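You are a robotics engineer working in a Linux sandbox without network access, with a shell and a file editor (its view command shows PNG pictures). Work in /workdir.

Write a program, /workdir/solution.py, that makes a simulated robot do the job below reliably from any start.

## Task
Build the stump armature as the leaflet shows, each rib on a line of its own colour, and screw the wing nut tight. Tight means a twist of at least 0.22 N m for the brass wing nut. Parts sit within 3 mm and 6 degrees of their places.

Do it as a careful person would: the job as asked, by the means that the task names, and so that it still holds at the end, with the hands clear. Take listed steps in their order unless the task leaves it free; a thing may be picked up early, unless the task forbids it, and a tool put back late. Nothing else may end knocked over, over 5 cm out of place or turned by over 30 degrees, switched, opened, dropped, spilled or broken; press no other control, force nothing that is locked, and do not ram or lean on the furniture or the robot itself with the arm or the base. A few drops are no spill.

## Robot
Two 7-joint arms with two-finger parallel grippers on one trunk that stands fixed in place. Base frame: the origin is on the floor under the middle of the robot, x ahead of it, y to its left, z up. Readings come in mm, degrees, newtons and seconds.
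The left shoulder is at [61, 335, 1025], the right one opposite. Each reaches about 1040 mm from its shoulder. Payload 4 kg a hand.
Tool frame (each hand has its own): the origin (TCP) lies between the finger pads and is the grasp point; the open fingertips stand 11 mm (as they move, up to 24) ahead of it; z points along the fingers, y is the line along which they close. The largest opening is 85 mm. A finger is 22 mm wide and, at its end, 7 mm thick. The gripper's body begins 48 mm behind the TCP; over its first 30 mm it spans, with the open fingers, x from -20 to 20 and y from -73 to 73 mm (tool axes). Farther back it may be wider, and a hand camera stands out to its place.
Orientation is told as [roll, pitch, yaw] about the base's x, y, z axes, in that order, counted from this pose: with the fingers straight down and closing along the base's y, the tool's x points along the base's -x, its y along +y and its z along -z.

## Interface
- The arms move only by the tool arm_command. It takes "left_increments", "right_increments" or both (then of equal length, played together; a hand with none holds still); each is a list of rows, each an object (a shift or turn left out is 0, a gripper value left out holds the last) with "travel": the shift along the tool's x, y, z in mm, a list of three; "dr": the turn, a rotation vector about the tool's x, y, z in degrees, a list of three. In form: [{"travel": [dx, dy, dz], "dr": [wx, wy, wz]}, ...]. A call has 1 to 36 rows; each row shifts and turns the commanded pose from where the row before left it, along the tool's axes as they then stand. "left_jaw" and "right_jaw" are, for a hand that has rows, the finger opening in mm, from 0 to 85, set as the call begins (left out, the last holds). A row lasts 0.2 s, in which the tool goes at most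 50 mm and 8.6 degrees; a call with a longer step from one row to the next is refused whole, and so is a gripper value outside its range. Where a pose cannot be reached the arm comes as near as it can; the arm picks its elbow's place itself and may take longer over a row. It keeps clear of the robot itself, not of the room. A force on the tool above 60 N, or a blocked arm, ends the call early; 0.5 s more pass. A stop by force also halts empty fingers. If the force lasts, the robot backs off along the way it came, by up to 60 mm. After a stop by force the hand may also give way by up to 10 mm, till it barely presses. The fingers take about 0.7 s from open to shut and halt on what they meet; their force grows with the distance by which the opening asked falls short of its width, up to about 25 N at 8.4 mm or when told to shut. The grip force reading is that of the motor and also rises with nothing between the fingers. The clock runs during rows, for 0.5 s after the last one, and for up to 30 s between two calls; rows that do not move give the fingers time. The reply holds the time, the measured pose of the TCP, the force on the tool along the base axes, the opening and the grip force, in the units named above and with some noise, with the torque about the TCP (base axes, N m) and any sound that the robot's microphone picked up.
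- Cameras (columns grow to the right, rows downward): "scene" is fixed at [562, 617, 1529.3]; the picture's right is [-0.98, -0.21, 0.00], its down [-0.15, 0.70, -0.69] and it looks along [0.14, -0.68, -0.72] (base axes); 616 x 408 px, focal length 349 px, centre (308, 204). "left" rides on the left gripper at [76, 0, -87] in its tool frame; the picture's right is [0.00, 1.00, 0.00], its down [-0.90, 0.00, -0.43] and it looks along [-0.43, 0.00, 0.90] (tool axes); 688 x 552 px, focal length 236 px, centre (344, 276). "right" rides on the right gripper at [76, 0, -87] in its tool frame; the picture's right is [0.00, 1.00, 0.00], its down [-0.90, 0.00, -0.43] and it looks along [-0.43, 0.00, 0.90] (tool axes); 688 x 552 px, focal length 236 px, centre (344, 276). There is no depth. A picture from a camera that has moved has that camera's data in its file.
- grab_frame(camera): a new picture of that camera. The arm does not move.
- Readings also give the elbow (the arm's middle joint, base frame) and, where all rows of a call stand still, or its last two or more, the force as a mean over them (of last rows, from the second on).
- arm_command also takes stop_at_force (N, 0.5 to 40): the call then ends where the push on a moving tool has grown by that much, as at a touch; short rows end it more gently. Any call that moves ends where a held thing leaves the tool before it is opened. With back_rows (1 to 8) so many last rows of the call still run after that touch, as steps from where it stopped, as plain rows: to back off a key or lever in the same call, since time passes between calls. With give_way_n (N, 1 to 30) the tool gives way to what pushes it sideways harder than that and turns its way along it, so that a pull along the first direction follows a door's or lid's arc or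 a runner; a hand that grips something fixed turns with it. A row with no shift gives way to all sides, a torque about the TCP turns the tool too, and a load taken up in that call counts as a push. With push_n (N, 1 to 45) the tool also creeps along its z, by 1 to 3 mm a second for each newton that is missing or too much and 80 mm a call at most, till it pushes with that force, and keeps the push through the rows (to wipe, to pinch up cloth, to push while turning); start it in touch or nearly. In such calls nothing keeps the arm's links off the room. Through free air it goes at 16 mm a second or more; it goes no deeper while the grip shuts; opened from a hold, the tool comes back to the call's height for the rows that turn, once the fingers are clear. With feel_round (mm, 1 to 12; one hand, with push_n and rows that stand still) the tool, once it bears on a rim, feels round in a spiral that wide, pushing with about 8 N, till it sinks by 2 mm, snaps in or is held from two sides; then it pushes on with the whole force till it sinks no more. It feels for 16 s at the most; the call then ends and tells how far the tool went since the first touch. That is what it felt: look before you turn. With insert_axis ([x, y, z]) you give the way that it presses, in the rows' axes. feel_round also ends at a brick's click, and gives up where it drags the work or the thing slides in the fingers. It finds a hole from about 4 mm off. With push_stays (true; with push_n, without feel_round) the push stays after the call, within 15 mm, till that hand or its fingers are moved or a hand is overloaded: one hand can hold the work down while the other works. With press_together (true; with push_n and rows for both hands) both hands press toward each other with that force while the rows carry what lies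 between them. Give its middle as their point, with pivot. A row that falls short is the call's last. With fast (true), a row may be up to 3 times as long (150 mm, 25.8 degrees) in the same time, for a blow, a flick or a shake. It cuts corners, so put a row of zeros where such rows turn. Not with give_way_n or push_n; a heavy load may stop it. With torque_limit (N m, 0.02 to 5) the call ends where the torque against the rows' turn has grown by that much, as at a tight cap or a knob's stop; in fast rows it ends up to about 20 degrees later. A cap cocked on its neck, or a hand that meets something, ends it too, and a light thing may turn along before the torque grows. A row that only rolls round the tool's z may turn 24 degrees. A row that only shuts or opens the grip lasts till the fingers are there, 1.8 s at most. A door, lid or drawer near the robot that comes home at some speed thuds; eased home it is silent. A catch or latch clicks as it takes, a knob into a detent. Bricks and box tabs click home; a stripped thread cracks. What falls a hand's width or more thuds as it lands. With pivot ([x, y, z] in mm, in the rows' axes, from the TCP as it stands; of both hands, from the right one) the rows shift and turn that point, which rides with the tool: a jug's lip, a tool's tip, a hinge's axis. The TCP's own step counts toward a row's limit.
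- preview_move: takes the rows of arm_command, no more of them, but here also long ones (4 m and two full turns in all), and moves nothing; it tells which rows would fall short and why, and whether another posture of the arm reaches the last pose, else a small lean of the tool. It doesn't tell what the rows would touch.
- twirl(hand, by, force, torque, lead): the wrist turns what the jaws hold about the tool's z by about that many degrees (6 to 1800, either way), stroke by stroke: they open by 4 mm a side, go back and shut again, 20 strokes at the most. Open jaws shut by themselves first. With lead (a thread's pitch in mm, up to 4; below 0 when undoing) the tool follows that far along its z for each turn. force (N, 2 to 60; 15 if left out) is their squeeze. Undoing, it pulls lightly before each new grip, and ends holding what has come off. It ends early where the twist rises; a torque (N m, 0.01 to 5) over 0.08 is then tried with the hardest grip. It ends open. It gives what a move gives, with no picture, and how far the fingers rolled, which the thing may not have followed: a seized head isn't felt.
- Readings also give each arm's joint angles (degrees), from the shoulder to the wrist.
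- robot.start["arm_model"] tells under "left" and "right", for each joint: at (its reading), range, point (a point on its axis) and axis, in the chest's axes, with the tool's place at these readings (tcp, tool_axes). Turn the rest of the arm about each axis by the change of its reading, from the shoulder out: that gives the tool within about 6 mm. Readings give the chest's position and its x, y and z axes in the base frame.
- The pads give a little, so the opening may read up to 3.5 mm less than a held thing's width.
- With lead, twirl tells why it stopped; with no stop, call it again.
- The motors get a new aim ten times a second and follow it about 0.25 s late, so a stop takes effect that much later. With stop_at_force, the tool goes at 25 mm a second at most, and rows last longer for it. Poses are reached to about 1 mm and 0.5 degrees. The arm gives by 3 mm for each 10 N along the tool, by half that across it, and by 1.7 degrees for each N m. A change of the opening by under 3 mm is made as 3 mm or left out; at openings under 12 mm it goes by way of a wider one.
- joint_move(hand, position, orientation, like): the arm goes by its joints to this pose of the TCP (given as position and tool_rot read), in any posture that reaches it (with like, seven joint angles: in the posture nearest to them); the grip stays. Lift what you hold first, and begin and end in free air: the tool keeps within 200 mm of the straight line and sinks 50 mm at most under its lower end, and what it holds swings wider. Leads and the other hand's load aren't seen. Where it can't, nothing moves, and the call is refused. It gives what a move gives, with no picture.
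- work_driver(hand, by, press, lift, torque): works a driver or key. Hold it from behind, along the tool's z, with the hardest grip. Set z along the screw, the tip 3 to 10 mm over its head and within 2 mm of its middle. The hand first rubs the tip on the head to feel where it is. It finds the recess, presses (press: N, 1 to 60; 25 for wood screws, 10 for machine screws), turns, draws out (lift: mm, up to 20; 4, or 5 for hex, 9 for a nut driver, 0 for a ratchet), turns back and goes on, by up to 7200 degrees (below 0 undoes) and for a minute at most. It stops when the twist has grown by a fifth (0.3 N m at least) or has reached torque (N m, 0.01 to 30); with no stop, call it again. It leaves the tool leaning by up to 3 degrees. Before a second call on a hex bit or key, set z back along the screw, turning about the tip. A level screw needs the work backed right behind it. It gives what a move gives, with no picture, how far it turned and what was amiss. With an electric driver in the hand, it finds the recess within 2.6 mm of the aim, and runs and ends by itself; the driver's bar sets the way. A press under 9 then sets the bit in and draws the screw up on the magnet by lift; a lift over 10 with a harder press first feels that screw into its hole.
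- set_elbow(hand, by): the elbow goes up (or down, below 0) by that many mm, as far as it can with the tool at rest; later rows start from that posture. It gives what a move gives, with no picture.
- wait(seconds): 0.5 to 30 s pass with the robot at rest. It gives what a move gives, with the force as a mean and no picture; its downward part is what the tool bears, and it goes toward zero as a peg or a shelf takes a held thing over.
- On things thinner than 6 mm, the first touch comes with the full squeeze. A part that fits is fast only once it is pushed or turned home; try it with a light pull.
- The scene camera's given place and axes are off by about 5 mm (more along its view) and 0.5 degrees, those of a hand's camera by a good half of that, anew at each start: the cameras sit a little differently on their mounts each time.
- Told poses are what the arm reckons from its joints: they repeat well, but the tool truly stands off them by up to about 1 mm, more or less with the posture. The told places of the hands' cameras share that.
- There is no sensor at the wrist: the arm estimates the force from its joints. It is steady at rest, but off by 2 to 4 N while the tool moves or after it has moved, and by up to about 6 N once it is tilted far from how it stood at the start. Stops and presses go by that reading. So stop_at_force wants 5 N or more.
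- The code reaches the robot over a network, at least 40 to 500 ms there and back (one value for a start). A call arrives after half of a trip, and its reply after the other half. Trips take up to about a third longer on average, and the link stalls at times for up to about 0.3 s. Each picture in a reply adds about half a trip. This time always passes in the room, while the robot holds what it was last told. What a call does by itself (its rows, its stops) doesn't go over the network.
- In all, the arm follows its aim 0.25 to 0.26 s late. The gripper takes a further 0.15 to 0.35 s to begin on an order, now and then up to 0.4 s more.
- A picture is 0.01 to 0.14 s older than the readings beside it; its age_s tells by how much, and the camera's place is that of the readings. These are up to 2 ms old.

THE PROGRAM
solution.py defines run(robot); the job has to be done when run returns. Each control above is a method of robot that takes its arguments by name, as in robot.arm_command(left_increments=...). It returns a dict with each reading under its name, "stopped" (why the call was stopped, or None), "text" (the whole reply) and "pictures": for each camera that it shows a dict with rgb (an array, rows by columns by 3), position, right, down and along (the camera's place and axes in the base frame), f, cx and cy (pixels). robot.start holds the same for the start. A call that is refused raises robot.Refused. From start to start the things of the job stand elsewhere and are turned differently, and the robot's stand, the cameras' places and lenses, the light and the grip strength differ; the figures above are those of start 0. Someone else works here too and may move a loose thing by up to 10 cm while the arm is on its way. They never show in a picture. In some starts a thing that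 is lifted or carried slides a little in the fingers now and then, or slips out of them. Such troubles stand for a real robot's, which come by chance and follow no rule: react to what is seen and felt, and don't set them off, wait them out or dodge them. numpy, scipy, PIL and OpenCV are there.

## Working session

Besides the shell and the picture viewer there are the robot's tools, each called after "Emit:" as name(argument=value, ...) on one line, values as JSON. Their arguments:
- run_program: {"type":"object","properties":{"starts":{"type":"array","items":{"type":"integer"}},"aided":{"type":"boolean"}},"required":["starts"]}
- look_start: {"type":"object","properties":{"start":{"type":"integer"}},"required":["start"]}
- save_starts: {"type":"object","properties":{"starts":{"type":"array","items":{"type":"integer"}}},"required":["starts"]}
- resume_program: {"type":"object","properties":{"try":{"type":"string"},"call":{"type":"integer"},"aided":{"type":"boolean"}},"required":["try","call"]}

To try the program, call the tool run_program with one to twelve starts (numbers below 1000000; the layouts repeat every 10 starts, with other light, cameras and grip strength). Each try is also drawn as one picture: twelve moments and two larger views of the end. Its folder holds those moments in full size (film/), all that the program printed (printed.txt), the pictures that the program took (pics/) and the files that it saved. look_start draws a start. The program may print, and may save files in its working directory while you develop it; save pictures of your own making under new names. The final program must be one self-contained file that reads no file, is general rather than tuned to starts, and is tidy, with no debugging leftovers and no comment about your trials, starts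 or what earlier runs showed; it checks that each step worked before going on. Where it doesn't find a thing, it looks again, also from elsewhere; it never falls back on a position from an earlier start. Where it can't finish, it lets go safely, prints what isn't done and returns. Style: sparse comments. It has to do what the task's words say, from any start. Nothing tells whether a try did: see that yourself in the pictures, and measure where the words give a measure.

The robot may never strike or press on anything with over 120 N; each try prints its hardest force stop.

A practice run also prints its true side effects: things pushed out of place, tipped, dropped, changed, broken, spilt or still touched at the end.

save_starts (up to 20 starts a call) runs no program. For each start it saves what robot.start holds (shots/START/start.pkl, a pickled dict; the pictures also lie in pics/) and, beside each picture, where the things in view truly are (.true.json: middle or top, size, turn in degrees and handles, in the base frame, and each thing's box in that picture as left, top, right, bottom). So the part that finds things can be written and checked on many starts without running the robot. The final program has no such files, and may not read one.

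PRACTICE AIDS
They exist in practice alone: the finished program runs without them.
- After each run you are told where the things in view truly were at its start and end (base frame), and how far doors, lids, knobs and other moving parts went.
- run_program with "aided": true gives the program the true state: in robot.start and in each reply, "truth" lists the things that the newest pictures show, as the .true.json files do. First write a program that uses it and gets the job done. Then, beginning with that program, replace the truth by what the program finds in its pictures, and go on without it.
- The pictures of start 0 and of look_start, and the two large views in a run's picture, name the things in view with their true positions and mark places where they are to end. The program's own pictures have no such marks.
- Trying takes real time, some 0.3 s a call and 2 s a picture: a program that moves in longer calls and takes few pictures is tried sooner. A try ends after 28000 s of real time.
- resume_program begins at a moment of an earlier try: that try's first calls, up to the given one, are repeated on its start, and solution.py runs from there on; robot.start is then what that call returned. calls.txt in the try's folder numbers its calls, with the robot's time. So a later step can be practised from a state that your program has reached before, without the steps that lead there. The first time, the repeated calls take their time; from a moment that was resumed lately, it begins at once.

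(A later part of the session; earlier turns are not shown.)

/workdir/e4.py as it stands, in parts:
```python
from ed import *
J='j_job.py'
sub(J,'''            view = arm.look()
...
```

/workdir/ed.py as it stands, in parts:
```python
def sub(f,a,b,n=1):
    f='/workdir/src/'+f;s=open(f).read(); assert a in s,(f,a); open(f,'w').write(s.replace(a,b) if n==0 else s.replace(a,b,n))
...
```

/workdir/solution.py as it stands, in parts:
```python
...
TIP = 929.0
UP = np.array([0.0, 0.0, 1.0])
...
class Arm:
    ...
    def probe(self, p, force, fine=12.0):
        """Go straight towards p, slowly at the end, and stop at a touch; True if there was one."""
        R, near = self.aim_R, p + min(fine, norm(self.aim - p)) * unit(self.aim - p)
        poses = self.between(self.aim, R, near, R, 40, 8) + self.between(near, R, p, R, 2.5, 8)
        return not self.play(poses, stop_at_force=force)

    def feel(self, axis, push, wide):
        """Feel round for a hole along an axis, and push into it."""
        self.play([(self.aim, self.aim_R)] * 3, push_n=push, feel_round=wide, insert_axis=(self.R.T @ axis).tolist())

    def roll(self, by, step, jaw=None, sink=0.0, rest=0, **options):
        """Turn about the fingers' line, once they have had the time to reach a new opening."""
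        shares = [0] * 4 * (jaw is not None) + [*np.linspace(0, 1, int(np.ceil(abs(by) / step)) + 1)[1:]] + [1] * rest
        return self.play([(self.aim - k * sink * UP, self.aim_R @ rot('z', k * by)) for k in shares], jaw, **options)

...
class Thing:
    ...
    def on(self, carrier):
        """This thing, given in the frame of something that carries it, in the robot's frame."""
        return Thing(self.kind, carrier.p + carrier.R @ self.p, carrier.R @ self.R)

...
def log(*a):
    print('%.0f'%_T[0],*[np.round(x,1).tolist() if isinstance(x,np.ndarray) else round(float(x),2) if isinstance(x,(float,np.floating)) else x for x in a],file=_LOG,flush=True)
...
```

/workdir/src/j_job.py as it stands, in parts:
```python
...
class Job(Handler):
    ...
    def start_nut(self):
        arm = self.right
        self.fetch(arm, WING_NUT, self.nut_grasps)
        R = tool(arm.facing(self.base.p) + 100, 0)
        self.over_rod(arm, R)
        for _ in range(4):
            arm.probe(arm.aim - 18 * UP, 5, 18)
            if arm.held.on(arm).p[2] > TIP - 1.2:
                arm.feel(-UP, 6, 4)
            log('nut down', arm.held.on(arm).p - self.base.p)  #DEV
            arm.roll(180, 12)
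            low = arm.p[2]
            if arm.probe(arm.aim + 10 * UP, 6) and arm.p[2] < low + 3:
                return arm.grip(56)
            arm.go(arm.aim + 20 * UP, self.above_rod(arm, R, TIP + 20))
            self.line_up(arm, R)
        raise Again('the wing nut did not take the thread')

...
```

```bash
cd /workdir && awk '$1>=529 && $1<=720' runs/042_start90/log.txt | grep -v -E '^[0-9]+ (right|left|play|jump) ' | cut -c1-170 | head -70; cat tr.sh; for r in 042_start90 042_start91 042_start92 042_start93; do grep twist runs/$r/log.txt | tail -3; grep 'placed wing' runs/$r/log.txt; done
```

```text
529    l play [626.4, -80.7, 985.0] err [0.3, -0.3, 0.0] [-0.0, 0.4, -0.0] F [1.4, -0.6, -1.8] T -0.08 w 70.8 [42, 32, 8, 102, 26, -10, -28]   
529 sight [671.6, -114.7, 764.1] [-0.9, -0.4, -0.3] 0.03 0.79
529 placed cap [-0.4, -0.5, 0.0] [0.0, 0.0, 0.0] 0.89 tint 0.93
529 STEP 16
530    l play [626.5, -80.9, 1060.0] err [0.8, 0.1, 0.5] [0.1, 0.3, 0.1] F [1.4, -1.4, -1.4] T -0.06 w 70.8 [32, 26, -6, 96, 29, 4, -28]   
533    l play [563.5, 149.6, 1060.1] err [0.2, -1.7, 0.5] [0.0, 0.0, -0.2] F [1.1, -1.1, -1.3] T -0.07 w 70.8 [-50, 23, -72, 120, 41, 1, -15]   
537    l jump [500.0, 380.0, 1060.0] err [-0.1, -0.2, -0.4] [0.2, 0.1, 0.1] F [0.9, -0.7, -1.1] T -0.04 w 70.8 [-8, 12, -1, 92, -1, 67, 7]   
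540    r play [617.9, -133.7, 985.0] err [-0.3, -1.2, 1.4] [0.1, 0.2, -0.1] F [1.1, -3.0, 0.7] T 0.41 w 70.1 [14, 26, -7, 91, 5, 39, -4]   
540 sight [671.6, -113.3, 764.0] [-0.0, 1.4, -0.1] -0.17 0.78
540 fetch wing nut [545.2, -369.7, 740.0] 73.62 23.87
542    r play [617.6, -134.7, 1050.0] err [0.6, 0.8, -0.6] [0.1, -0.2, -0.0] F [0.1, -0.5, -0.2] T 0.07 w 70.1 [14, 22, -7, 83, 4, 49, -3]   
547    r jump [545.2, -369.7, 1050.0] err [0.3, -0.2, -0.3] [-0.1, -0.1, 0.2] F [0.8, -1.5, 1.0] T -0.04 w 70.1 [-5, 25, 0, 74, 0, 81, 78]   
549    r play [545.2, -369.7, 975.0] err [-0.2, -0.2, -0.1] [-0.1, -0.1, 0.2] F [0.4, -1.1, -0.4] T 0.02 w 54.7 [-5, 27, -1, 84, 0, 69, 78]   
555    r play [545.2, -369.7, 825.0] err [0.5, 0.3, 0.6] [-0.1, -0.1, 0.2] F [1.3, -0.8, 0.8] T 0.01 w 54.7 [-5, 38, 0, 96, 0, 46, 78] {'stop_at_force': 12}  
555 spot wing nut [544.8, -371.0, 740.0] 163.12 0.39 0.76
556    r play [544.8, -371.0, 795.0] err [0.4, 0.7, 0.2] [0.3, 0.2, -0.1] F [1.0, -0.5, 0.1] T 0.04 w 54.7 [-5, 42, 0, 97, 0, 42, 78]   
558    r play [544.8, -371.0, 765.0] err [0.0, -0.3, 0.4] [0.1, 0.0, -0.1] F [0.8, -0.8, -0.2] T 0.07 w 54.7 [-5, 45, 0, 98, 0, 38, 78] {'stop_at_force': 8}  
559    r play [544.8, -371.0, 765.0] err [0.0, -0.4, 0.3] [0.1, 0.0, -0.1] F [0.5, -0.7, -0.1] T 0.05 w 39.6 [-5, 45, 0, 98, 0, 38, 78]   
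562    r play [671.7, -273.5, 974.3] err [-0.6, -0.1, 0.1] [0.1, -0.0, 0.0] F [0.5, -1.5, -0.9] T 0.08 w 39.6 [0, 46, -12, 50, 9, 84, 110]   
562 held wing nut [-0.6, -0.0, 0.2] [-0.0, 1.9, 0.0] 0.87 [141, 106, 73, 77]
562 sight [672.0, -114.3, 764.2] [0.5, -1.0, 0.2] -0.07 0.84
565    r play [672.1, -114.3, 974.2] err [-0.4, -1.2, 0.1] [-0.1, -0.1, 0.1] F [0.6, -1.1, -1.0] T 0.04 w 39.6 [17, 53, -11, 38, 11, 90, 96]   
565 held wing nut [0.1, 0.0, 0.2] [-0.1, -0.8, 0.0] 0.82 [136, 130, 72, 70]
566    r play [672.1, -114.5, 959.0] err [0.1, -0.4, -0.8] [-0.3, -0.0, 0.1] F [0.6, -0.8, -0.1] T 0.09 w 39.6 [16, 53, -12, 40, 11, 88, 96]   
567    r play [672.1, -114.5, 959.0] err [0.1, -0.4, -0.6] [-0.3, -0.0, 0.1] F [0.6, -0.9, -0.1] T 0.1 w 39.6 [16, 53, -12, 40, 11, 88, 96]   
568    r play [672.1, -114.5, 959.0] err [-0.1, 0.6, 0.5] [0.2, 0.0, -0.1] F [1.4, -1.8, -1.1] T 0.07 w 39.6 [16, 53, -12, 40, 10, 88, 96]   
570    r play [672.1, -114.2, 941.2] err [0.6, 0.5, 10.8] [0.1, 0.1, -0.0] F [1.6, -0.5, 1.1] T 0.1 w 39.6 [16, 53, -12, 40, 10, 87, 96] {'stop_at_force': 5} stopped in r
570 nut down [0.5, 0.9, 162.8]
574    r play [672.7, -113.7, 952.0] err [0.0, -0.2, 0.0] [0.3, -0.3, -0.1] F [3.3, 1.4, 0.6] T 0.04 w 39.6 [26, 52, 20, 42, -15, 86, -74]   
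575    r play [672.7, -113.7, 962.0] err [-0.6, -0.6, 0.3] [0.1, -0.2, -0.1] F [0.0, -1.0, -0.1] T 0.13 w 39.6 [26, 52, 20, 40, -15, 88, -74] {'stop_at_force': 6}  
580    r play [672.1, -114.5, 974.0] err [-0.3, 0.5, 1.0] [0.0, -0.2, -0.1] F [0.7, -1.8, -0.4] T -0.01 w 39.6 [17, 53, -11, 37, 10, 90, 96]   
580 held wing nut [0.8, 0.2, -0.0] [0.3, -3.6, -0.1] 0.86 [140, 135, 69, 65]
580 sight [671.8, -113.4, 764.2] [-0.2, 0.9, -0.0] 0.1 0.8
582    r play [672.3, -114.3, 974.0] err [-0.4, 0.7, 0.3] [-0.3, -0.0, -0.1] F [0.7, -1.8, -0.6] T -0.04 w 39.6 [15, 54, -13, 34, 8, 92, 97]   
582 held wing nut [0.2, 0.1, -0.1] [0.3, -0.9, -0.1] 0.88 [142, 138, 68, 65]
583    r play [672.4, -114.5, 959.0] err [0.5, -0.1, 1.2] [0.2, -0.0, -0.1] F [0.4, -1.2, -0.8] T -0.14 w 39.6 [14, 55, -13, 36, 7, 91, 98]   
584    r play [672.4, -114.5, 959.0] err [0.2, 0.2, 0.5] [0.1, -0.1, -0.1] F [0.7, -1.3, -0.6] T -0.11 w 39.6 [14, 55, -13, 36, 7, 91, 98]   
586    r play [672.5, -114.4, 941.3] err [0.4, -0.3, 10.6] [0.2, -0.3, -0.1] F [1.2, -1.5, 0.2] T 0.03 w 39.6 [14, 54, -11, 38, 6, 89, 98] {'stop_at_force': 5} stopped in
586 nut down [0.6, -0.1, 162.7]
589    r play [672.9, -114.7, 951.9] err [0.8, 0.0, 0.8] [-0.4, 0.0, -0.3] F [5.9, -2.0, 0.2] T 0.15 w 39.6 [23, 54, 19, 38, -18, 90, -73]   
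591    r play [672.9, -114.7, 961.9] err [-0.7, -0.1, 0.3] [-0.2, 0.4, 0.0] F [0.5, -1.5, -0.7] T -0.19 w 39.6 [23, 54, 19, 36, -18, 92, -73] {'stop_at_force': 6}  
596    r play [672.4, -114.5, 974.0] err [0.1, -0.4, 0.2] [-0.4, 0.4, 0.0] F [0.5, -0.9, -0.3] T -0.09 w 39.6 [16, 55, -9, 32, 4, 95, 99]   
596 held wing nut [-0.4, 0.0, -0.1] [0.1, 1.8, -0.0] 0.86 [140, 136, 60, 72]
596 sight [671.6, -113.7, 764.2] [-0.2, -0.3, 0.0] 0.1 0.82
598    r play [672.1, -114.5, 974.2] err [0.1, 0.5, -0.1] [0.2, 0.1, 0.0] F [-0.2, -1.0, 0.2] T 0.0 w 39.6 [16, 54, -8, 34, 5, 93, 98]   
598 held wing nut [0.1, 0.1, -0.0] [0.2, -0.2, -0.0] 0.93 [147, 142, 66, 66]
599    r play [672.1, -114.5, 959.2] err [0.0, 0.2, 0.5] [-0.0, -0.1, 0.0] F [1.2, -0.9, -1.3] T 0.02 w 39.6 [16, 54, -9, 36, 5, 90, 98]   
601    r play [672.1, -114.4, 941.5] err [0.6, 0.3, 10.8] [0.2, -0.2, -0.0] F [-0.1, -1.1, 0.6] T 0.29 w 39.6 [16, 54, -9, 38, 5, 89, 98] {'stop_at_force': 5} stopped in 
601 nut down [0.7, 0.5, 162.9]
605    r play [672.7, -114.1, 952.3] err [1.1, -0.4, 0.7] [-0.4, 0.1, -0.1] F [4.1, -0.9, 0.7] T 0.06 w 39.6 [25, 54, 21, 38, -18, 91, -72]   
606    r play [672.7, -114.1, 962.3] err [-0.5, -0.4, -0.1] [-0.3, 0.5, 0.1] F [1.7, -0.7, -1.3] T -0.14 w 39.6 [24, 54, 21, 36, -18, 93, -73] {'stop_at_force': 6}  
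612    r play [672.1, -114.5, 974.2] err [0.4, 0.2, -0.6] [-0.3, 0.3, 0.1] F [0.0, -1.2, -1.2] T -0.08 w 39.6 [17, 55, -7, 32, 4, 94, 99]   
612 held wing nut [0.3, -0.0, -0.2] [0.1, -1.0, 0.1] 0.9 [144, 140, 69, 70]
612 sight [671.3, -113.6, 764.3] [-0.3, 0.2, 0.1] -0.02 0.82
613    r play [671.9, -114.3, 974.4] err [-0.3, 0.7, -0.4] [-0.0, 0.2, 0.0] F [0.6, -0.8, 0.0] T -0.18 w 39.6 [16, 55, -7, 32, 3, 94, 99]   
613 held wing nut [0.1, 0.2, -0.1] [0.2, -0.2, 0.1] 0.9 [144, 140, 76, 76]
614    r play [671.9, -114.4, 959.5] err [-0.7, -0.4, 0.2] [-0.1, -0.2, -0.1] F [0.0, -2.6, 0.2] T -0.03 w 39.6 [16, 55, -7, 36, 3, 91, 99]   
615    r play [671.9, -114.4, 959.5] err [0.1, 0.1, -0.5] [0.2, 0.2, -0.1] F [1.2, -1.0, -0.5] T 0.01 w 39.6 [16, 55, -8, 35, 3, 92, 99]   
617    r play [671.9, -114.3, 941.2] err [1.3, 0.1, 11.5] [0.2, -0.2, 0.1] F [2.8, 0.1, 0.6] T -0.04 w 39.6 [16, 55, -8, 36, 3, 90, 99] {'stop_at_force': 5} stopped in ro
617 nut down [1.4, 0.3, 162.9]
621    r play [673.2, -114.2, 952.7] err [1.0, -0.7, 0.6] [-0.5, -0.2, 0.0] F [4.8, -1.1, 1.1] T 0.09 w 39.6 [24, 55, 21, 36, -19, 92, -72]   
622    r play [673.2, -114.2, 962.7] err [-1.3, 0.6, -0.3] [-0.4, 0.3, 0.0] F [0.7, -0.2, 0.0] T -0.13 w 39.6 [24, 55, 20, 34, -19, 94, -73] {'stop_at_force': 6}  
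628    r play [671.9, -114.4, 974.5] err [-0.8, -0.0, 1.1] [-0.3, 0.4, -0.2] F [0.6, -1.5, -0.1] T -0.05 w 39.6 [16, 56, -7, 31, 3, 96, 99]   
628 held wing nut [-0.3, -0.1, -0.4] [0.2, 1.0, -0.1] 0.85 [139, 138, 65, 70]
628 sight [671.1, -113.7, 764.3] [-0.2, -0.2, -0.0] 0.03 0.81
630    r play [671.7, -114.3, 974.9] err [-0.7, 0.0, 0.7] [0.1, 0.1, -0.1] F [-0.5, -1.8, -1.4] T 0.05 w 39.6 [17, 55, -6, 32, 3, 95, 99]   
630 held wing nut [0.0, 0.1, 0.0] [0.2, -0.1, 0.0] 0.88 [142, 137, 70, 66]
631    r play [671.7, -114.3, 959.9] err [-0.4, 0.4, 0.1] [-0.3, 0.2, 0.4] F [0.3, -1.0, -0.7] T 0.1 w 39.6 [17, 56, -6, 34, 4, 93, 100]   
631 AGAIN the wing nut did not take the thread
634    r play [544.8, -371.8, 915.9] err [-0.3, -0.0, 0.3] [-0.2, -0.1, -0.0] F [0.5, -1.6, 0.4] T -0.08 w 39.6 [-7, 32, -1, 88, -1, 62, 102]   
#!/bin/sh
# tr.sh RUN t0 t1 : compact trace
awk -v a=$2 -v b=$3 '$1>=a && $1<=b' runs/$1/log.txt | python3 -c "
import sys,re
for l in sys.stdin:
    l=re.sub(r'-?\d+\.\d+',lambda m:('%.0f' if abs(float(m[0]))>20 else '%.1f')%float(m[0]) if abs(float(m[0]))>1.5 or ' play ' not in l else '%.0f'%float(m[0]),l).replace(', ',',').replace('-0,','0,').replace('-0]','0]').replace('[0,0,0]','0').replace('(right hand): ','').replace('(left hand): ','').replace('stopped in row','STOP').replace('the force on the tool','F')
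    print(re.sub(' +',' ',l).strip()[:${4:-190}])"
858 twist -0.07 -0.02 0.15
872 twist 0.31 -0.02 0.02
878 twist 0.46 -0.02 -0.09
880 placed wing nut [-0.3, -0.4, 0.5] [0.0, 0.0, 2.1] 0.73 tint 0.91
762 twist 0.23 0.15 -0.49
768 twist 0.29 0.15 -0.73
775 twist 0.39 0.15 -0.93
777 placed wing nut [0.2, 0.3, -0.4] [0.0, 0.0, 4.7] 0.82 tint 0.95
1062 twist 0.27 0.19 -1.05
1070 twist 0.38 0.19 -1.38
1082 twist 0.41 0.19 -2.05
1085 placed wing nut [0.1, 0.1, 0.3] [0.0, 0.0, 2.7] 0.8 tint 0.92
1016 twist 0.08 0.05 0.29
1026 twist 0.34 0.05 0.03
1033 twist 0.37 0.05 -0.16
1036 placed wing nut [-0.1, 0.1, 0.3] [0.0, 0.0, 4.1] 0.81 tint 0.85
```

```bash
cd /workdir && awk '$1>=631 && $1<=735' runs/042_start90/log.txt | cut -c1-190 | head -60; grep -c 'nut down' runs/0{19,22,34,36,42}*/log.txt | tr '\n' ' '
```

```text
631    r play [671.7, -114.3, 959.9] err [-0.4, 0.4, 0.1] [-0.3, 0.2, 0.4] F [0.3, -1.0, -0.7] T 0.1 w 39.6 [17, 56, -6, 34, 4, 93, 100]   
631 AGAIN the wing nut did not take the thread
634    r play [544.8, -371.8, 915.9] err [-0.3, -0.0, 0.3] [-0.2, -0.1, -0.0] F [0.5, -1.6, 0.4] T -0.08 w 39.6 [-7, 32, -1, 88, -1, 62, 102]   
640    r play [544.8, -371.8, 790.9] err [0.1, 0.1, -0.3] [0.1, 0.0, 0.1] F [1.2, -1.7, 0.3] T 0.17 w 39.6 [-4, 42, 4, 96, -7, 43, 86] {'stop_at_force': 12}  
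642    r play [544.8, -371.8, 755.9] err [0.1, -0.5, 10.8] [0.1, 0.0, 0.1] F [1.0, -1.4, 1.1] T 0.1 w 39.6 [-4, 45, 3, 97, -7, 40, 86] {'stop_at_force': 5} stopped in row 12 (right hand): th
642 down [0.1, -0.5, 0.8]
644    r play [544.9, -372.3, 766.7] err [0.0, 0.0, -0.1] [0.0, 0.0, 0.0] F [1.1, -1.3, 0.7] T 0.11 w 57.1 [-4, 45, 3, 97, -7, 40, 86]   
645    r play [545.6, -374.4, 886.6] err [0.5, 0.2, 0.5] [-0.0, -0.1, -0.0] F [0.2, -2.0, -0.4] T -0.02 w 57.1 [-4, 34, 4, 91, -5, 57, 84]   
645 fetch wing nut [544.8, -371.0, 740.0] 73.12 -27.03
646    r play [544.8, -371.0, 975.0] err [-0.6, 0.2, -0.5] [-0.0, -0.1, 0.2] F [-0.1, -0.8, -0.5] T 0.04 w 54.5 [-2, 27, 4, 84, -2, 68, 80]   
653    r play [544.8, -371.0, 825.0] err [-0.5, 0.2, 0.1] [0.0, 0.0, 0.2] F [0.4, -1.1, 0.0] T 0.03 w 54.5 [-2, 38, 4, 96, -4, 46, 82] {'stop_at_force': 12}  
653 spot wing nut [543.2, -371.5, 740.0] 162.67 0.42 0.79
654    r play [543.2, -371.5, 795.0] err [-0.3, -0.5, 0.2] [-0.0, -0.1, 0.1] F [0.7, -1.0, 1.0] T -0.14 w 54.5 [-2, 41, 4, 98, -4, 41, 81]   
656    r play [543.2, -371.5, 765.0] err [-0.7, 0.1, -0.2] [0.0, 0.0, 0.1] F [0.5, -1.1, 1.1] T -0.1 w 54.5 [-3, 44, 4, 99, -4, 37, 81] {'stop_at_force': 8}  
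658    r play [543.2, -371.5, 765.0] err [-0.6, 0.1, 0.1] [-0.0, -0.0, 0.1] F [0.4, -1.0, 1.3] T -0.1 w 39.6 [-3, 44, 4, 99, -4, 37, 81]   
661    r play [671.2, -273.9, 974.1] err [0.5, -0.1, -0.8] [0.0, 0.1, -0.2] F [1.1, -3.0, -1.3] T 0.08 w 39.6 [2, 46, -7, 50, 5, 84, 112]   
661 held wing nut [-0.4, -0.0, 0.5] [-0.0, 1.7, 0.0] 0.84 [138, 107, 75, 74]
661 sight [672.0, -114.4, 764.1] [0.9, -0.6, -0.2] -0.31 0.81
663    r play [671.9, -114.2, 973.6] err [0.6, 0.2, -0.1] [-0.1, 0.1, 0.1] F [0.6, -1.3, -0.5] T 0.03 w 39.6 [18, 53, -6, 37, 7, 90, 98]   
663 held wing nut [-0.0, 0.1, 0.1] [0.1, 0.0, 0.1] 0.81 [135, 135, 70, 67]
664    r play [671.9, -114.3, 958.5] err [0.4, -0.2, 0.7] [0.2, 0.1, 0.1] F [0.7, -0.6, 0.5] T -0.03 w 39.6 [18, 53, -6, 40, 7, 88, 98]   
664    r play [671.9, -114.3, 958.5] err [0.1, -0.1, -0.4] [0.1, 0.2, 0.1] F [0.7, -2.0, 0.4] T -0.04 w 39.6 [18, 53, -6, 40, 7, 88, 98]   
666    r play [671.9, -114.3, 940.3] err [1.2, 0.1, 9.9] [0.1, 0.1, 0.1] F [3.9, -0.2, 0.8] T 0.06 w 39.6 [18, 53, -6, 41, 7, 86, 97] {'stop_at_force': 5} stopped in row 6 (right hand): the 
666 nut down [1.2, 0.1, 161.6]
670    r play [673.1, -114.2, 950.2] err [-0.6, 0.9, -0.7] [-0.6, 0.2, -0.3] F [5.6, 1.2, -1.0] T 0.04 w 39.6 [28, 54, 25, 41, -18, 88, -73]   
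671    r play [673.1, -114.2, 960.2] err [-0.5, 0.9, -10.7] [-0.4, 0.3, -0.4] F [4.2, -0.2, 0.1] T -0.11 w 39.6 [28, 54, 25, 40, -18, 88, -73] {'stop_at_force': 6} stopped in row 5 (right ha
672    r play [672.6, -113.3, 949.5] err [-0.8, -1.0, 0.0] [0.3, -0.3, -0.1] F [0.3, -0.6, -0.8] T -0.06 w 56.4 [28, 53, 25, 42, -18, 87, -73]   
672 STEP 17
676    r play [672.0, -114.4, 952.0] err [-0.7, -0.7, -0.5] [0.3, -0.5, 0.2] F [0.3, -1.0, -0.2] T -0.04 w 56.4 [21, 52, 6, 43, -5, 85, 12]   
676    r play [672.0, -114.4, 952.0] err [-0.4, -0.4, 0.7] [-0.1, -0.3, 0.1] F [0.9, -1.0, 0.0] T -0.15 w 56.4 [21, 52, 6, 41, -5, 86, 12]   
677    r play [672.0, -114.4, 952.0] err [-0.5, -0.5, 0.7] [-0.1, -0.3, 0.1] F [0.9, -1.1, 0.0] T -0.14 w 56.4 [21, 52, 6, 41, -5, 86, 12]   
679    r play [671.8, -114.6, 952.4] err [0.1, -0.1, -0.4] [0.3, 0.3, -0.0] F [0.0, -0.9, 0.3] T -0.04 w 18.0 [21, 53, 7, 41, -6, 87, 9]   
681    r play [671.8, -114.6, 952.4] err [0.1, 0.0, -0.4] [0.3, 0.3, -0.0] F [0.2, -0.4, -0.4] T -0.02 w 18.0 [22, 53, 7, 41, -6, 87, 6]   
682    r play [671.8, -114.6, 952.4] err [0.1, 0.0, -0.4] [0.3, 0.2, 0.2] F [0.5, -2.2, 0.1] T -0.02 w 18.0 [22, 53, 8, 41, -6, 87, 4]   
683    r play [671.8, -114.6, 952.4] err [0.0, 0.1, -0.5] [0.3, 0.2, -0.2] F [0.2, -1.3, -0.5] T -0.09 w 18.0 [22, 53, 8, 41, -7, 87, 1]   
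685    r play [671.8, -114.6, 952.4] err [0.0, 0.2, -0.5] [0.3, 0.2, 0.2] F [0.3, -1.9, 0.8] T -0.07 w 18.0 [22, 52, 9, 41, -7, 87, -2]   
686    r play [671.8, -114.6, 952.4] err [0.0, 0.3, -0.5] [0.3, 0.2, 0.1] F [0.5, -1.2, -0.8] T -0.12 w 18.0 [22, 52, 9, 41, -8, 87, -5]   
688    r play [671.8, -114.6, 952.4] err [0.0, 0.3, -0.5] [0.3, 0.2, -0.0] F [0.7, -1.0, 0.5] T 0.0 w 18.0 [22, 52, 10, 41, -8, 87, -8]   
689    r play [671.8, -114.6, 952.4] err [0.0, 0.4, -0.5] [0.3, 0.2, 0.1] F [-0.6, -1.3, -1.1] T -0.11 w 18.0 [22, 52, 10, 41, -8, 87, -10]   
690    r play [671.8, -114.6, 952.4] err [-0.2, 0.6, -0.6] [0.3, 0.1, -0.0] F [-0.1, -1.0, -1.2] T -0.01 w 18.0 [23, 52, 11, 41, -9, 87, -13]   
693    r play [671.8, -114.6, 952.4] err [0.3, 1.8, -0.8] [0.2, -0.1, -0.3] F [3.3, 3.2, 0.0] T -0.06 w 18.0 [26, 53, 22, 42, -17, 87, -73] {'torque_limit': 0.3}  
698    r play [671.8, -114.6, 951.8] err [-0.1, 0.2, -0.5] [0.3, -0.1, -0.1] F [0.8, -1.1, 0.3] T -0.02 w 53.5 [6, 58, -46, 40, 38, 91, 91]   
705    r play [671.8, -114.6, 951.8] err [0.9, 0.4, -1.0] [0.2, -0.1, -0.4] F [4.5, 0.2, 0.6] T -0.02 w 18.0 [14, 54, -15, 41, 12, 86, -85] {'torque_limit': 0.3}  
710    r play [671.8, -114.6, 951.2] err [-0.2, -0.3, -1.4] [0.3, -0.1, -0.1] F [0.6, -1.1, 0.3] T -0.18 w 54.7 [6, 58, -46, 40, 38, 91, 91]   
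713    r play [671.8, -114.6, 951.2] err [1.0, 0.5, -1.0] [-0.6, -0.1, 172.6] F [1.0, -0.4, 0.0] T 0.1 w 17.3 [7, 58, -46, 40, 38, 91, 78] {'torque_limit': 0.3} stopped in row 6 (right hand)
714    r play [672.8, -114.1, 950.1] err [-0.1, 0.0, 0.0] [-0.0, -0.0, -0.0] F [-0.5, -1.1, 1.0] T -0.01 w 17.3 [7, 58, -45, 40, 37, 91, 75]   
716    r play [672.8, -114.1, 950.1] err [0.0, 0.0, 0.0] [0.0, 0.1, 0.1] F [0.3, -1.4, 0.2] T 0.11 w 17.3 [7, 58, -44, 40, 36, 91, 72]   
717    r play [672.8, -114.1, 950.1] err [0.0, 0.0, 0.0] [-0.0, 0.3, 0.1] F [0.4, -0.7, 0.6] T -0.09 w 17.3 [7, 58, -44, 39, 36, 91, 70]   
719    r play [672.8, -114.1, 950.1] err [0.0, 0.0, 0.0] [-0.2, 0.2, 0.2] F [0.8, -0.1, 0.7] T 0.08 w 17.3 [8, 58, -43, 39, 36, 91, 67]   
719 sight [671.1, -113.6, 764.3] [-0.9, 0.8, 0.2] 0.27 0.81
719 twist 0.07 -0.05 0.27
725    r play [672.8, -114.1, 950.1] err [0.1, 0.4, -0.8] [-0.2, 0.2, -0.1] F [0.0, -1.6, -1.9] T 0.09 w 16.8 [14, 54, -17, 40, 14, 87, -86] {'torque_limit': 0.3}  
731    r play [672.8, -114.1, 949.5] err [0.0, 0.4, -0.3] [0.2, 0.0, 0.0] F [1.0, -1.0, -1.7] T 0.0 w 54.0 [6, 59, -49, 40, 41, 91, 90]   
runs/019_start30/log.txt:1 runs/019_start33/log.txt:1 runs/022_start50/log.txt:1 runs/022_start51/log.txt:1 runs/022_start52/log.txt:1 runs/022_start53/log.txt:1 runs/022_start54/log.txt:0 runs/022_start55/log.txt:1 runs/022_start56/log.txt:1 runs/022_start57/log.txt:1 runs/022_start58/log.txt:1 runs/022_start59/log.txt:1 runs/034_start80/log.txt:1 runs/034_start81/log.txt:1 runs/034_start82/log.txt:1 runs/034_start83/log.txt:1 runs/034_start84/log.txt:1 runs/034_start85/log.txt:1 runs/036_start70/log.txt:1 runs/036_start72/log.txt:0 runs/036_start75/log.txt:0 runs/036_start79/log.txt:1 runs/036_start86/log.txt:1 runs/036_start88/log.txt:0 runs/042_start90/log.txt:5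 runs/042_start91/log.txt:1 runs/042_start92/log.txt:1 runs/042_start93/log.txt:1 
```

```bash
cd /workdir && for f in runs/0{19,22,34,36,42}*/log.txt; do grep -B1 -A2 'nut down' $f | sed -E 's/ +/ /g; s/\[[-0-9, ]+\] *(\{|$)/\1/; s/stopped in row ([0-9]+).*/STOP\1/' | awk -v f=$f 'BEGIN{split(f,a,"/")} {print a[2], $0}' | sed -E 's/r play \[[^]]*\] //; s/w [0-9.]+//' | cut -c5-150 ; done | grep -v -- '--$' | head -130
```

```text
start30 555 err [-0.1, -0.2, 9.0] [-0.1, 0.2, -0.1] F [-0.4, -0.6, 2.8] T -0.03  {'stop_at_force': 5} STOP7
start30 555 nut down [-0.4, -0.1, 161.1]
start30 558 err [-1.6, 3.0, -0.9] [0.4, -0.3, 0.4] F [-3.0, -0.2, 0.2] T -0.13  
start30 560 err [-1.6, 3.0, -10.8] [0.2, -0.4, 0.4] F [-1.1, -2.9, 0.6] T 0.04  {'stop_at_force': 6} STOP5
start33 538 err [-0.3, 0.2, 8.3] [0.0, 0.0, 0.0] F [-1.0, 0.4, -0.9] T 0.03  {'stop_at_force': 5} STOP8
start33 538 nut down [-0.4, -0.0, 159.7]
start33 542 err [-1.1, 1.9, -0.7] [0.0, 0.1, -0.2] F [-2.4, 2.5, -2.0] T -0.03  
start33 543 err [-1.1, 1.9, -10.7] [0.0, -0.0, -0.1] F [-3.8, 0.9, -0.9] T -0.1  {'stop_at_force': 6} STOP5
start50 566 err [0.6, 0.4, 10.3] [0.1, 0.0, 0.0] F [-0.6, -1.0, 0.3] T 0.04  {'stop_at_force': 5} STOP7
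start50 566 nut down [0.4, 0.5, 162.4]
start50 570 err [-0.2, 0.9, -0.6] [-0.3, -0.1, 0.1] F [2.2, 1.4, -0.8] T 0.02  
start50 571 err [-0.2, 0.9, -10.5] [-0.3, -0.1, 0.1] F [2.5, 0.6, -0.1] T -0.02  {'stop_at_force': 6} STOP5
start51 544 err [-0.2, -0.7, 11.6] [0.1, -0.0, -0.0] F [0.4, 1.1, 2.0] T 0.21  {'stop_at_force': 5} STOP6
start51 544 nut down [-0.1, -0.4, 163.6]
start51 548 err [0.2, 0.2, -0.8] [-0.6, 0.6, -0.1] F [2.2, 0.9, -0.6] T 0.22  
start51 549 err [0.2, 0.2, -10.8] [-0.6, 0.6, -0.2] F [1.0, 2.2, 0.8] T 0.19  {'stop_at_force': 6} STOP3
start52 545 err [-0.8, -0.5, 9.6] [-0.0, 0.1, 0.0] F [-0.7, -0.8, -0.8] T 0.02  {'stop_at_force': 5} STOP8
start52 545 nut down [-0.6, -0.4, 161.3]
start52 548 err [-0.6, 1.3, -0.9] [-0.1, -0.2, -0.1] F [-2.4, 1.0, -2.8] T -0.03  
start52 550 err [-0.6, 1.3, -10.8] [0.0, -0.4, 0.1] F [-0.5, 2.6, -2.8] T -0.07  {'stop_at_force': 6} STOP5
start53 566 err [-1.2, 0.3, 10.0] [-0.1, -0.0, -0.1] F [0.9, -2.8, -0.5] T 0.01  {'stop_at_force': 5} STOP6
start53 566 nut down [-0.9, 0.1, 161.8]
start53 569 err [-1.0, 1.6, -1.0] [0.5, 0.5, 0.3] F [-4.2, -2.2, -2.4] T 0.05  
start53 571 err [-1.0, 1.6, -11.0] [0.5, 0.3, 0.3] F [-3.2, -2.0, -1.6] T 0.0  {'stop_at_force': 6} STOP4
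start55 566 err [0.1, -0.5, 10.6] [-0.1, 0.2, 0.0] F [0.0, -0.6, 3.6] T 0.02  {'stop_at_force': 5} STOP6
start55 566 nut down [0.1, -0.7, 162.1]
start55 570 err [0.6, -1.1, -0.5] [-0.5, 0.2, -0.3] F [5.7, 0.3, 0.9] T -0.11  
start55 572 err [0.6, -1.2, -10.5] [-0.2, 0.2, -0.4] F [4.6, 1.5, 2.2] T -0.14  {'stop_at_force': 6} STOP5
start56 593 err [-0.3, -0.1, 9.3] [-0.1, -0.1, 0.0] F [0.1, -0.1, 0.7] T 0.01  {'stop_at_force': 5} STOP8
start56 593 nut down [-0.1, 0.0, 161.1]
start56 596 err [-0.9, 1.3, -0.4] [-0.2, 0.1, -0.0] F [-1.6, 2.0, -1.3] T 0.0  
start56 598 err [-0.9, 1.3, -10.4] [-0.2, -0.0, 0.1] F [-1.0, 0.4, 0.5] T -0.05  {'stop_at_force': 6} STOP4
start57 612 err [-1.2, -0.2, 11.1] [-0.1, 0.1, -0.1] F [0.3, -0.6, 2.4] T 0.02  {'stop_at_force': 5} STOP6
start57 612 nut down [-1.0, -0.2, 163.2]
start57 616 err [0.3, -0.1, -0.8] [0.2, 0.2, -0.0] F [-2.2, -3.1, -2.2] T 0.02  
start57 617 err [0.3, -0.2, -10.7] [0.3, 0.2, 0.2] F [-2.5, -3.5, -3.4] T -0.1  {'stop_at_force': 6} STOP4
start58 620 err [-0.2, -0.4, 10.4] [0.0, 0.1, -0.1] F [1.8, -0.3, 1.0] T 0.16  {'stop_at_force': 5} STOP8
start58 620 nut down [-0.2, -0.3, 162.9]
start58 624 err [-0.1, 0.2, -0.8] [-0.2, 0.4, -0.1] F [-1.5, -1.5, 0.6] T 0.14  
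start58 626 err [-0.1, 0.2, -10.8] [-0.1, 0.4, -0.0] F [-0.2, -0.5, -0.3] T 0.12  {'stop_at_force': 6} STOP4
start59 597 err [1.7, -0.8, 7.6] [0.2, -0.3, -0.2] F [4.6, 0.2, -1.8] T -0.02  {'stop_at_force': 5} STOP8
start59 597 nut down [1.9, -0.7, 159.1]
start59 600 err [-3.0, 4.9, -0.2] [0.1, 0.8, -0.0] F [1.6, 4.0, -2.4] T -0.06  
start59 602 err [-3.0, 5.0, -10.2] [0.1, 0.8, -0.3] F [-0.3, -0.4, -0.9] T -0.15  {'stop_at_force': 6} STOP4
start80 724 err [1.0, -0.6, 11.0] [0.1, -0.2, 0.1] F [2.5, 0.1, -0.1] T -0.01  {'stop_at_force': 5} STOP7
start80 724 nut down [1.0, -0.5, 163.0]
start80 728 err [-0.1, 0.1, -0.9] [-0.1, 0.2, -0.1] F [5.1, 1.3, -3.0] T 0.25  
start80 730 err [-0.1, 0.2, -10.9] [-0.0, 0.1, -0.1] F [2.3, 0.8, -0.9] T 0.19  {'stop_at_force': 6} STOP5
start81 600 err [1.1, 0.0, 8.3] [-0.0, -0.0, -0.0] F [3.2, 0.9, 1.8] T -0.06  {'stop_at_force': 5} STOP7
start81 600 nut down [1.4, -0.0, 160.2]
start81 603 err [-1.5, 2.4, -0.3] [0.4, 0.0, 0.1] F [0.2, 3.7, -1.0] T -0.01  
start81 605 err [-1.5, 2.3, -10.3] [0.4, 0.0, -0.1] F [0.9, 1.7, 0.0] T -0.02  {'stop_at_force': 6} STOP5
start82 680 err [-0.6, 0.5, 9.7] [-0.0, 0.2, 0.1] F [-1.0, 0.9, -0.4] T 0.08  {'stop_at_force': 5} STOP6
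start82 680 nut down [-0.7, 0.3, 161.9]
start82 684 err [-1.5, 2.1, -0.5] [0.1, -0.2, -0.3] F [-2.0, 3.0, -1.7] T 0.16  
start82 686 err [-1.4, 2.1, -10.5] [0.0, -0.1, -0.4] F [0.0, 0.2, -0.6] T 0.03  {'stop_at_force': 6} STOP5
start83 664 err [-0.2, 0.4, 11.3] [0.1, -0.1, 0.1] F [-1.0, -0.5, 0.2] T 0.18  {'stop_at_force': 5} STOP7
start83 664 nut down [-0.2, 0.2, 164.5]
start83 668 err [1.3, -1.2, -0.8] [-0.5, 0.2, -0.3] F [2.8, -0.3, -0.8] T 0.13  
start83 670 err [1.3, -1.2, -10.7] [-0.4, 0.1, -0.5] F [1.5, -0.4, 0.0] T 0.06  {'stop_at_force': 6} STOP5
start84 626 err [0.5, 0.1, -1.4] [-0.1, -0.0, -2.4] F [-11.0, 1.7, 5.7] T 0.17  {'push_n': 6, 'feel_round': 4, 'insert_axis': [0.01396218033914527
start84 626 nut down [-0.3, 0.4, 162.6]
start84 630 err [0.9, -2.5, -1.6] [0.1, 0.4, -0.0] F [-9.6, 1.5, 4.1] T 0.13  
start84 631 err [0.9, -2.5, -11.6] [0.1, 0.5, -0.0] F [-2.6, -0.6, -0.5] T 0.12  {'stop_at_force': 6} STOP5
start85 630 err [1.4, -0.4, 8.7] [0.1, -0.3, 0.0] F [3.4, -0.5, 0.2] T 0.02  {'stop_at_force': 5} STOP8
start85 630 nut down [1.7, -0.3, 161.0]
start85 633 err [-1.2, 2.6, -0.3] [-0.1, 0.5, -0.2] F [1.9, 3.5, -1.5] T 0.12  
start85 635 err [-1.2, 2.5, -10.3] [0.1, 0.5, -0.4] F [2.1, 2.7, -1.0] T 0.15  {'stop_at_force': 6} STOP4
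start70 1308 err [0.4, -0.1, 10.0] [-0.1, -0.0, -0.2] F [0.9, 0.8, 1.0] T -0.02  {'stop_at_force': 5} STOP6
start70 1308 nut down [0.5, -0.0, 161.7]
start70 1312 err [-0.7, 1.2, -0.7] [0.2, 0.5, -0.0] F [3.4, 2.1, -1.8] T 0.01  
start70 1313 err [-0.6, 1.2, -10.7] [0.1, 0.5, -0.1] F [1.9, 1.2, -0.5] T -0.09  {'stop_at_force': 6} STOP4
start79 1596 err [-0.9, -0.4, 0.1] [0.3, -0.1, -1.2] F [8.7, 10.5, 3.1] T -0.12  {'push_n': 6, 'feel_round': 4, 'insert_axis': [0.0191974423996896
start79 1596 nut down [-0.8, -0.3, 164.5]
start79 1600 err [1.8, -3.6, -0.8] [-0.3, -0.5, 0.3] F [8.5, 6.6, 2.7] T -0.31  
start79 1602 err [3.1, -3.3, -11.1] [-0.3, -0.4, -0.1] F [3.7, 2.1, -1.5] T -0.04  {'stop_at_force': 6} STOP5
start86 1019 err [-0.2, 0.1, 12.1] [0.0, -0.0, 0.1] F [3.3, 0.3, 0.2] T -0.2  {'stop_at_force': 5} STOP5
start86 1019 nut down [-0.0, 0.2, 163.8]
start86 1023 err [0.2, -0.2, -0.5] [-0.1, 0.3, -0.1] F [0.7, 0.1, -4.7] T 0.0  
start86 1025 err [0.2, -0.2, -10.5] [-0.1, 0.3, -0.1] F [0.2, -0.5, -4.7] T 0.0  {'stop_at_force': 6} STOP4
start90 570 err [0.6, 0.5, 10.8] [0.1, 0.1, -0.0] F [1.6, -0.5, 1.1] T 0.1  {'stop_at_force': 5} STOP7
start90 570 nut down [0.5, 0.9, 162.8]
start90 574 err [0.0, -0.2, 0.0] [0.3, -0.3, -0.1] F [3.3, 1.4, 0.6] T 0.04  
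start90 575 err [-0.6, -0.6, 0.3] [0.1, -0.2, -0.1] F [0.0, -1.0, -0.1] T 0.13  {'stop_at_force': 6} 
start90 586 err [0.4, -0.3, 10.6] [0.2, -0.3, -0.1] F [1.2, -1.5, 0.2] T 0.03  {'stop_at_force': 5} STOP8
start90 586 nut down [0.6, -0.1, 162.7]
start90 589 err [0.8, 0.0, 0.8] [-0.4, 0.0, -0.3] F [5.9, -2.0, 0.2] T 0.15  
start90 591 err [-0.7, -0.1, 0.3] [-0.2, 0.4, 0.0] F [0.5, -1.5, -0.7] T -0.19  {'stop_at_force': 6} 
start90 601 err [0.6, 0.3, 10.8] [0.2, -0.2, -0.0] F [-0.1, -1.1, 0.6] T 0.29  {'stop_at_force': 5} STOP8
start90 601 nut down [0.7, 0.5, 162.9]
start90 605 err [1.1, -0.4, 0.7] [-0.4, 0.1, -0.1] F [4.1, -0.9, 0.7] T 0.06  
start90 606 err [-0.5, -0.4, -0.1] [-0.3, 0.5, 0.1] F [1.7, -0.7, -1.3] T -0.14  {'stop_at_force': 6} 
start90 617 err [1.3, 0.1, 11.5] [0.2, -0.2, 0.1] F [2.8, 0.1, 0.6] T -0.04  {'stop_at_force': 5} STOP7
start90 617 nut down [1.4, 0.3, 162.9]
start90 621 err [1.0, -0.7, 0.6] [-0.5, -0.2, 0.0] F [4.8, -1.1, 1.1] T 0.09  
start90 622 err [-1.3, 0.6, -0.3] [-0.4, 0.3, 0.0] F [0.7, -0.2, 0.0] T -0.13  {'stop_at_force': 6} 
start90 666 err [1.2, 0.1, 9.9] [0.1, 0.1, 0.1] F [3.9, -0.2, 0.8] T 0.06  {'stop_at_force': 5} STOP6
start90 666 nut down [1.2, 0.1, 161.6]
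start90 670 err [-0.6, 0.9, -0.7] [-0.6, 0.2, -0.3] F [5.6, 1.2, -1.0] T 0.04  
start90 671 err [-0.5, 0.9, -10.7] [-0.4, 0.3, -0.4] F [4.2, -0.2, 0.1] T -0.11  {'stop_at_force': 6} STOP5
start91 585 err [-0.4, 0.0, 10.9] [0.0, -0.1, 0.2] F [-0.4, 1.8, -0.4] T 0.26  {'stop_at_force': 5} STOP7
start91 585 nut down [-0.3, -0.0, 163.4]
start91 589 err [0.5, -0.8, -0.4] [0.0, 0.4, -0.1] F [-0.4, -1.0, -4.1] T 0.07  
start91 590 err [0.5, -0.7, -10.4] [-0.1, 0.4, -0.0] F [-1.5, 0.5, -3.3] T 0.07  {'stop_at_force': 6} STOP4
start92 836 err [-0.1, 0.6, 11.1] [-0.0, -0.1, -0.0] F [1.6, -0.4, 3.1] T 0.23  {'stop_at_force': 5} STOP6
start92 836 nut down [0.1, 0.6, 163.4]
start92 839 err [0.1, 0.0, -0.9] [-0.1, 1.0, -0.0] F [2.6, 3.4, 1.6] T 0.21  
start92 841 err [0.1, 0.0, -10.9] [-0.1, 0.9, -0.2] F [0.0, 0.9, 2.7] T 0.18  {'stop_at_force': 6} STOP5
start93 807 err [0.9, -0.4, 10.7] [0.2, -0.0, -0.1] F [1.4, 0.7, 0.4] T 0.07  {'stop_at_force': 5} STOP8
start93 807 nut down [0.8, -0.0, 162.2]
start93 811 err [-0.8, 1.7, -0.4] [-0.2, 0.4, -0.0] F [4.0, 3.8, 0.5] T 0.27  
start93 813 err [-0.8, 1.7, -10.4] [-0.2, 0.4, -0.0] F [0.9, 2.0, 1.5] T 0.28  {'stop_at_force': 6} STOP5
```

```bash
cd /workdir && cp -r src src_042 && cat ed.py && cat rs.py && python - <<'EOF'
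from ed import sub
sub('j_job.py','''        for _ in range(4):
            arm.probe(arm.aim - 18 * UP, 5, 18)
            if arm.held.on(arm).p[2] > TIP - 1.2:
                arm.feel(-UP, 6, 4)
            log('nut down', arm.held.on(arm).p - self.base.p)  #DEV
            arm.roll(180, 12)
''','''        for n in range(4):
            arm.probe(arm.aim - 18 * UP, 5, 18)
            if n % 2 or arm.held.on(arm).p[2] > TIP - 1.2:
                arm.feel(-UP, 6, 4)
            log('nut down', arm.held.on(arm).p - self.base.p)  #DEV
            arm.roll(180, 12, sink=0.8 * n)
''')
EOF
./mk.sh final; awk 'length>120{print FILENAME": "FNR": "$0}' solution.py; grep -n '#' solution.py
```

```text
def sub(f,a,b,n=1):
    f='/workdir/src/'+f;s=open(f).read(); assert a in s,(f,a); open(f,'w').write(s.replace(a,b) if n==0 else s.replace(a,b,n))
def cut(f,a,b,new):
    f='/workdir/src/'+f;s=open(f).read();i=s.index(a);j=s.index(b,i) if b else len(s);open(f,'w').write(s[:i]+new+s[j:])
#!/usr/bin/env python3
"""rs.py RUN STEP [extra.py] : solution.py that resumes at a step of a run; prints the call number"""
import sys,pickle,base64,os
run,step=sys.argv[1],int(sys.argv[2])
os.system('./mk.sh')
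st=pickle.load(open('runs/%s/states.pkl'%run,'rb'))[step]
calls=[l.split() for l in open('runs/%s/calls.txt'%run)]
c=[c for c in calls if c[3]!='grab_frame' and float(c[1])<=st['t']+0.35][-1]
s=open('solution.py').read()+'\nimport base64\nRESUME=pickle.loads(base64.b64decode(%r))\n'%base64.b64encode(pickle.dumps(st))
for f in sys.argv[3:]: s+=open(f).read()
open('solution.py','w').write(s)
print('try',run,'call',c,'t',st['t'])
1748 solution.py
solution.py: 364:         strength = np.clip((strength - 0.02) / 0.06, 0, 1) ** 0.7 * np.minimum(1, strength / cv2.dilate(strength + 1e-6, np.ones((5, 5)))) ** 2
solution.py: 825:     """The same pose, quite upright if the thing stands on something; where both ends look alike, the upper is the top."""
solution.py: 1264:         return min(grid(range(575, 636, 20), range(*{'left': (200, 401, 20), 'right': (-560, -199, 20)}[arm.side]), [TABLE]), key=cost)
92:# ---------------------------------------------------------------- arms
325:# ---------------------------------------------------------------- pictures
422:# ---------------------------------------------------------------- shapes and their fit to pictures
650:# ---------------------------------------------------------------- finding things
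897:# ---------------------------------------------------------------- what is where
1011:        if sum(t.kind in RIBS for t in self.built) > 4:  # From above, six ribs hide the lines.
1111:# ---------------------------------------------------------------- taking and carrying
1413:# ---------------------------------------------------------------- the steps
1540:            if (z := lower()) > 12 and arm.held is gripped:  # A rib that slides this far also swings its foot outward.
```

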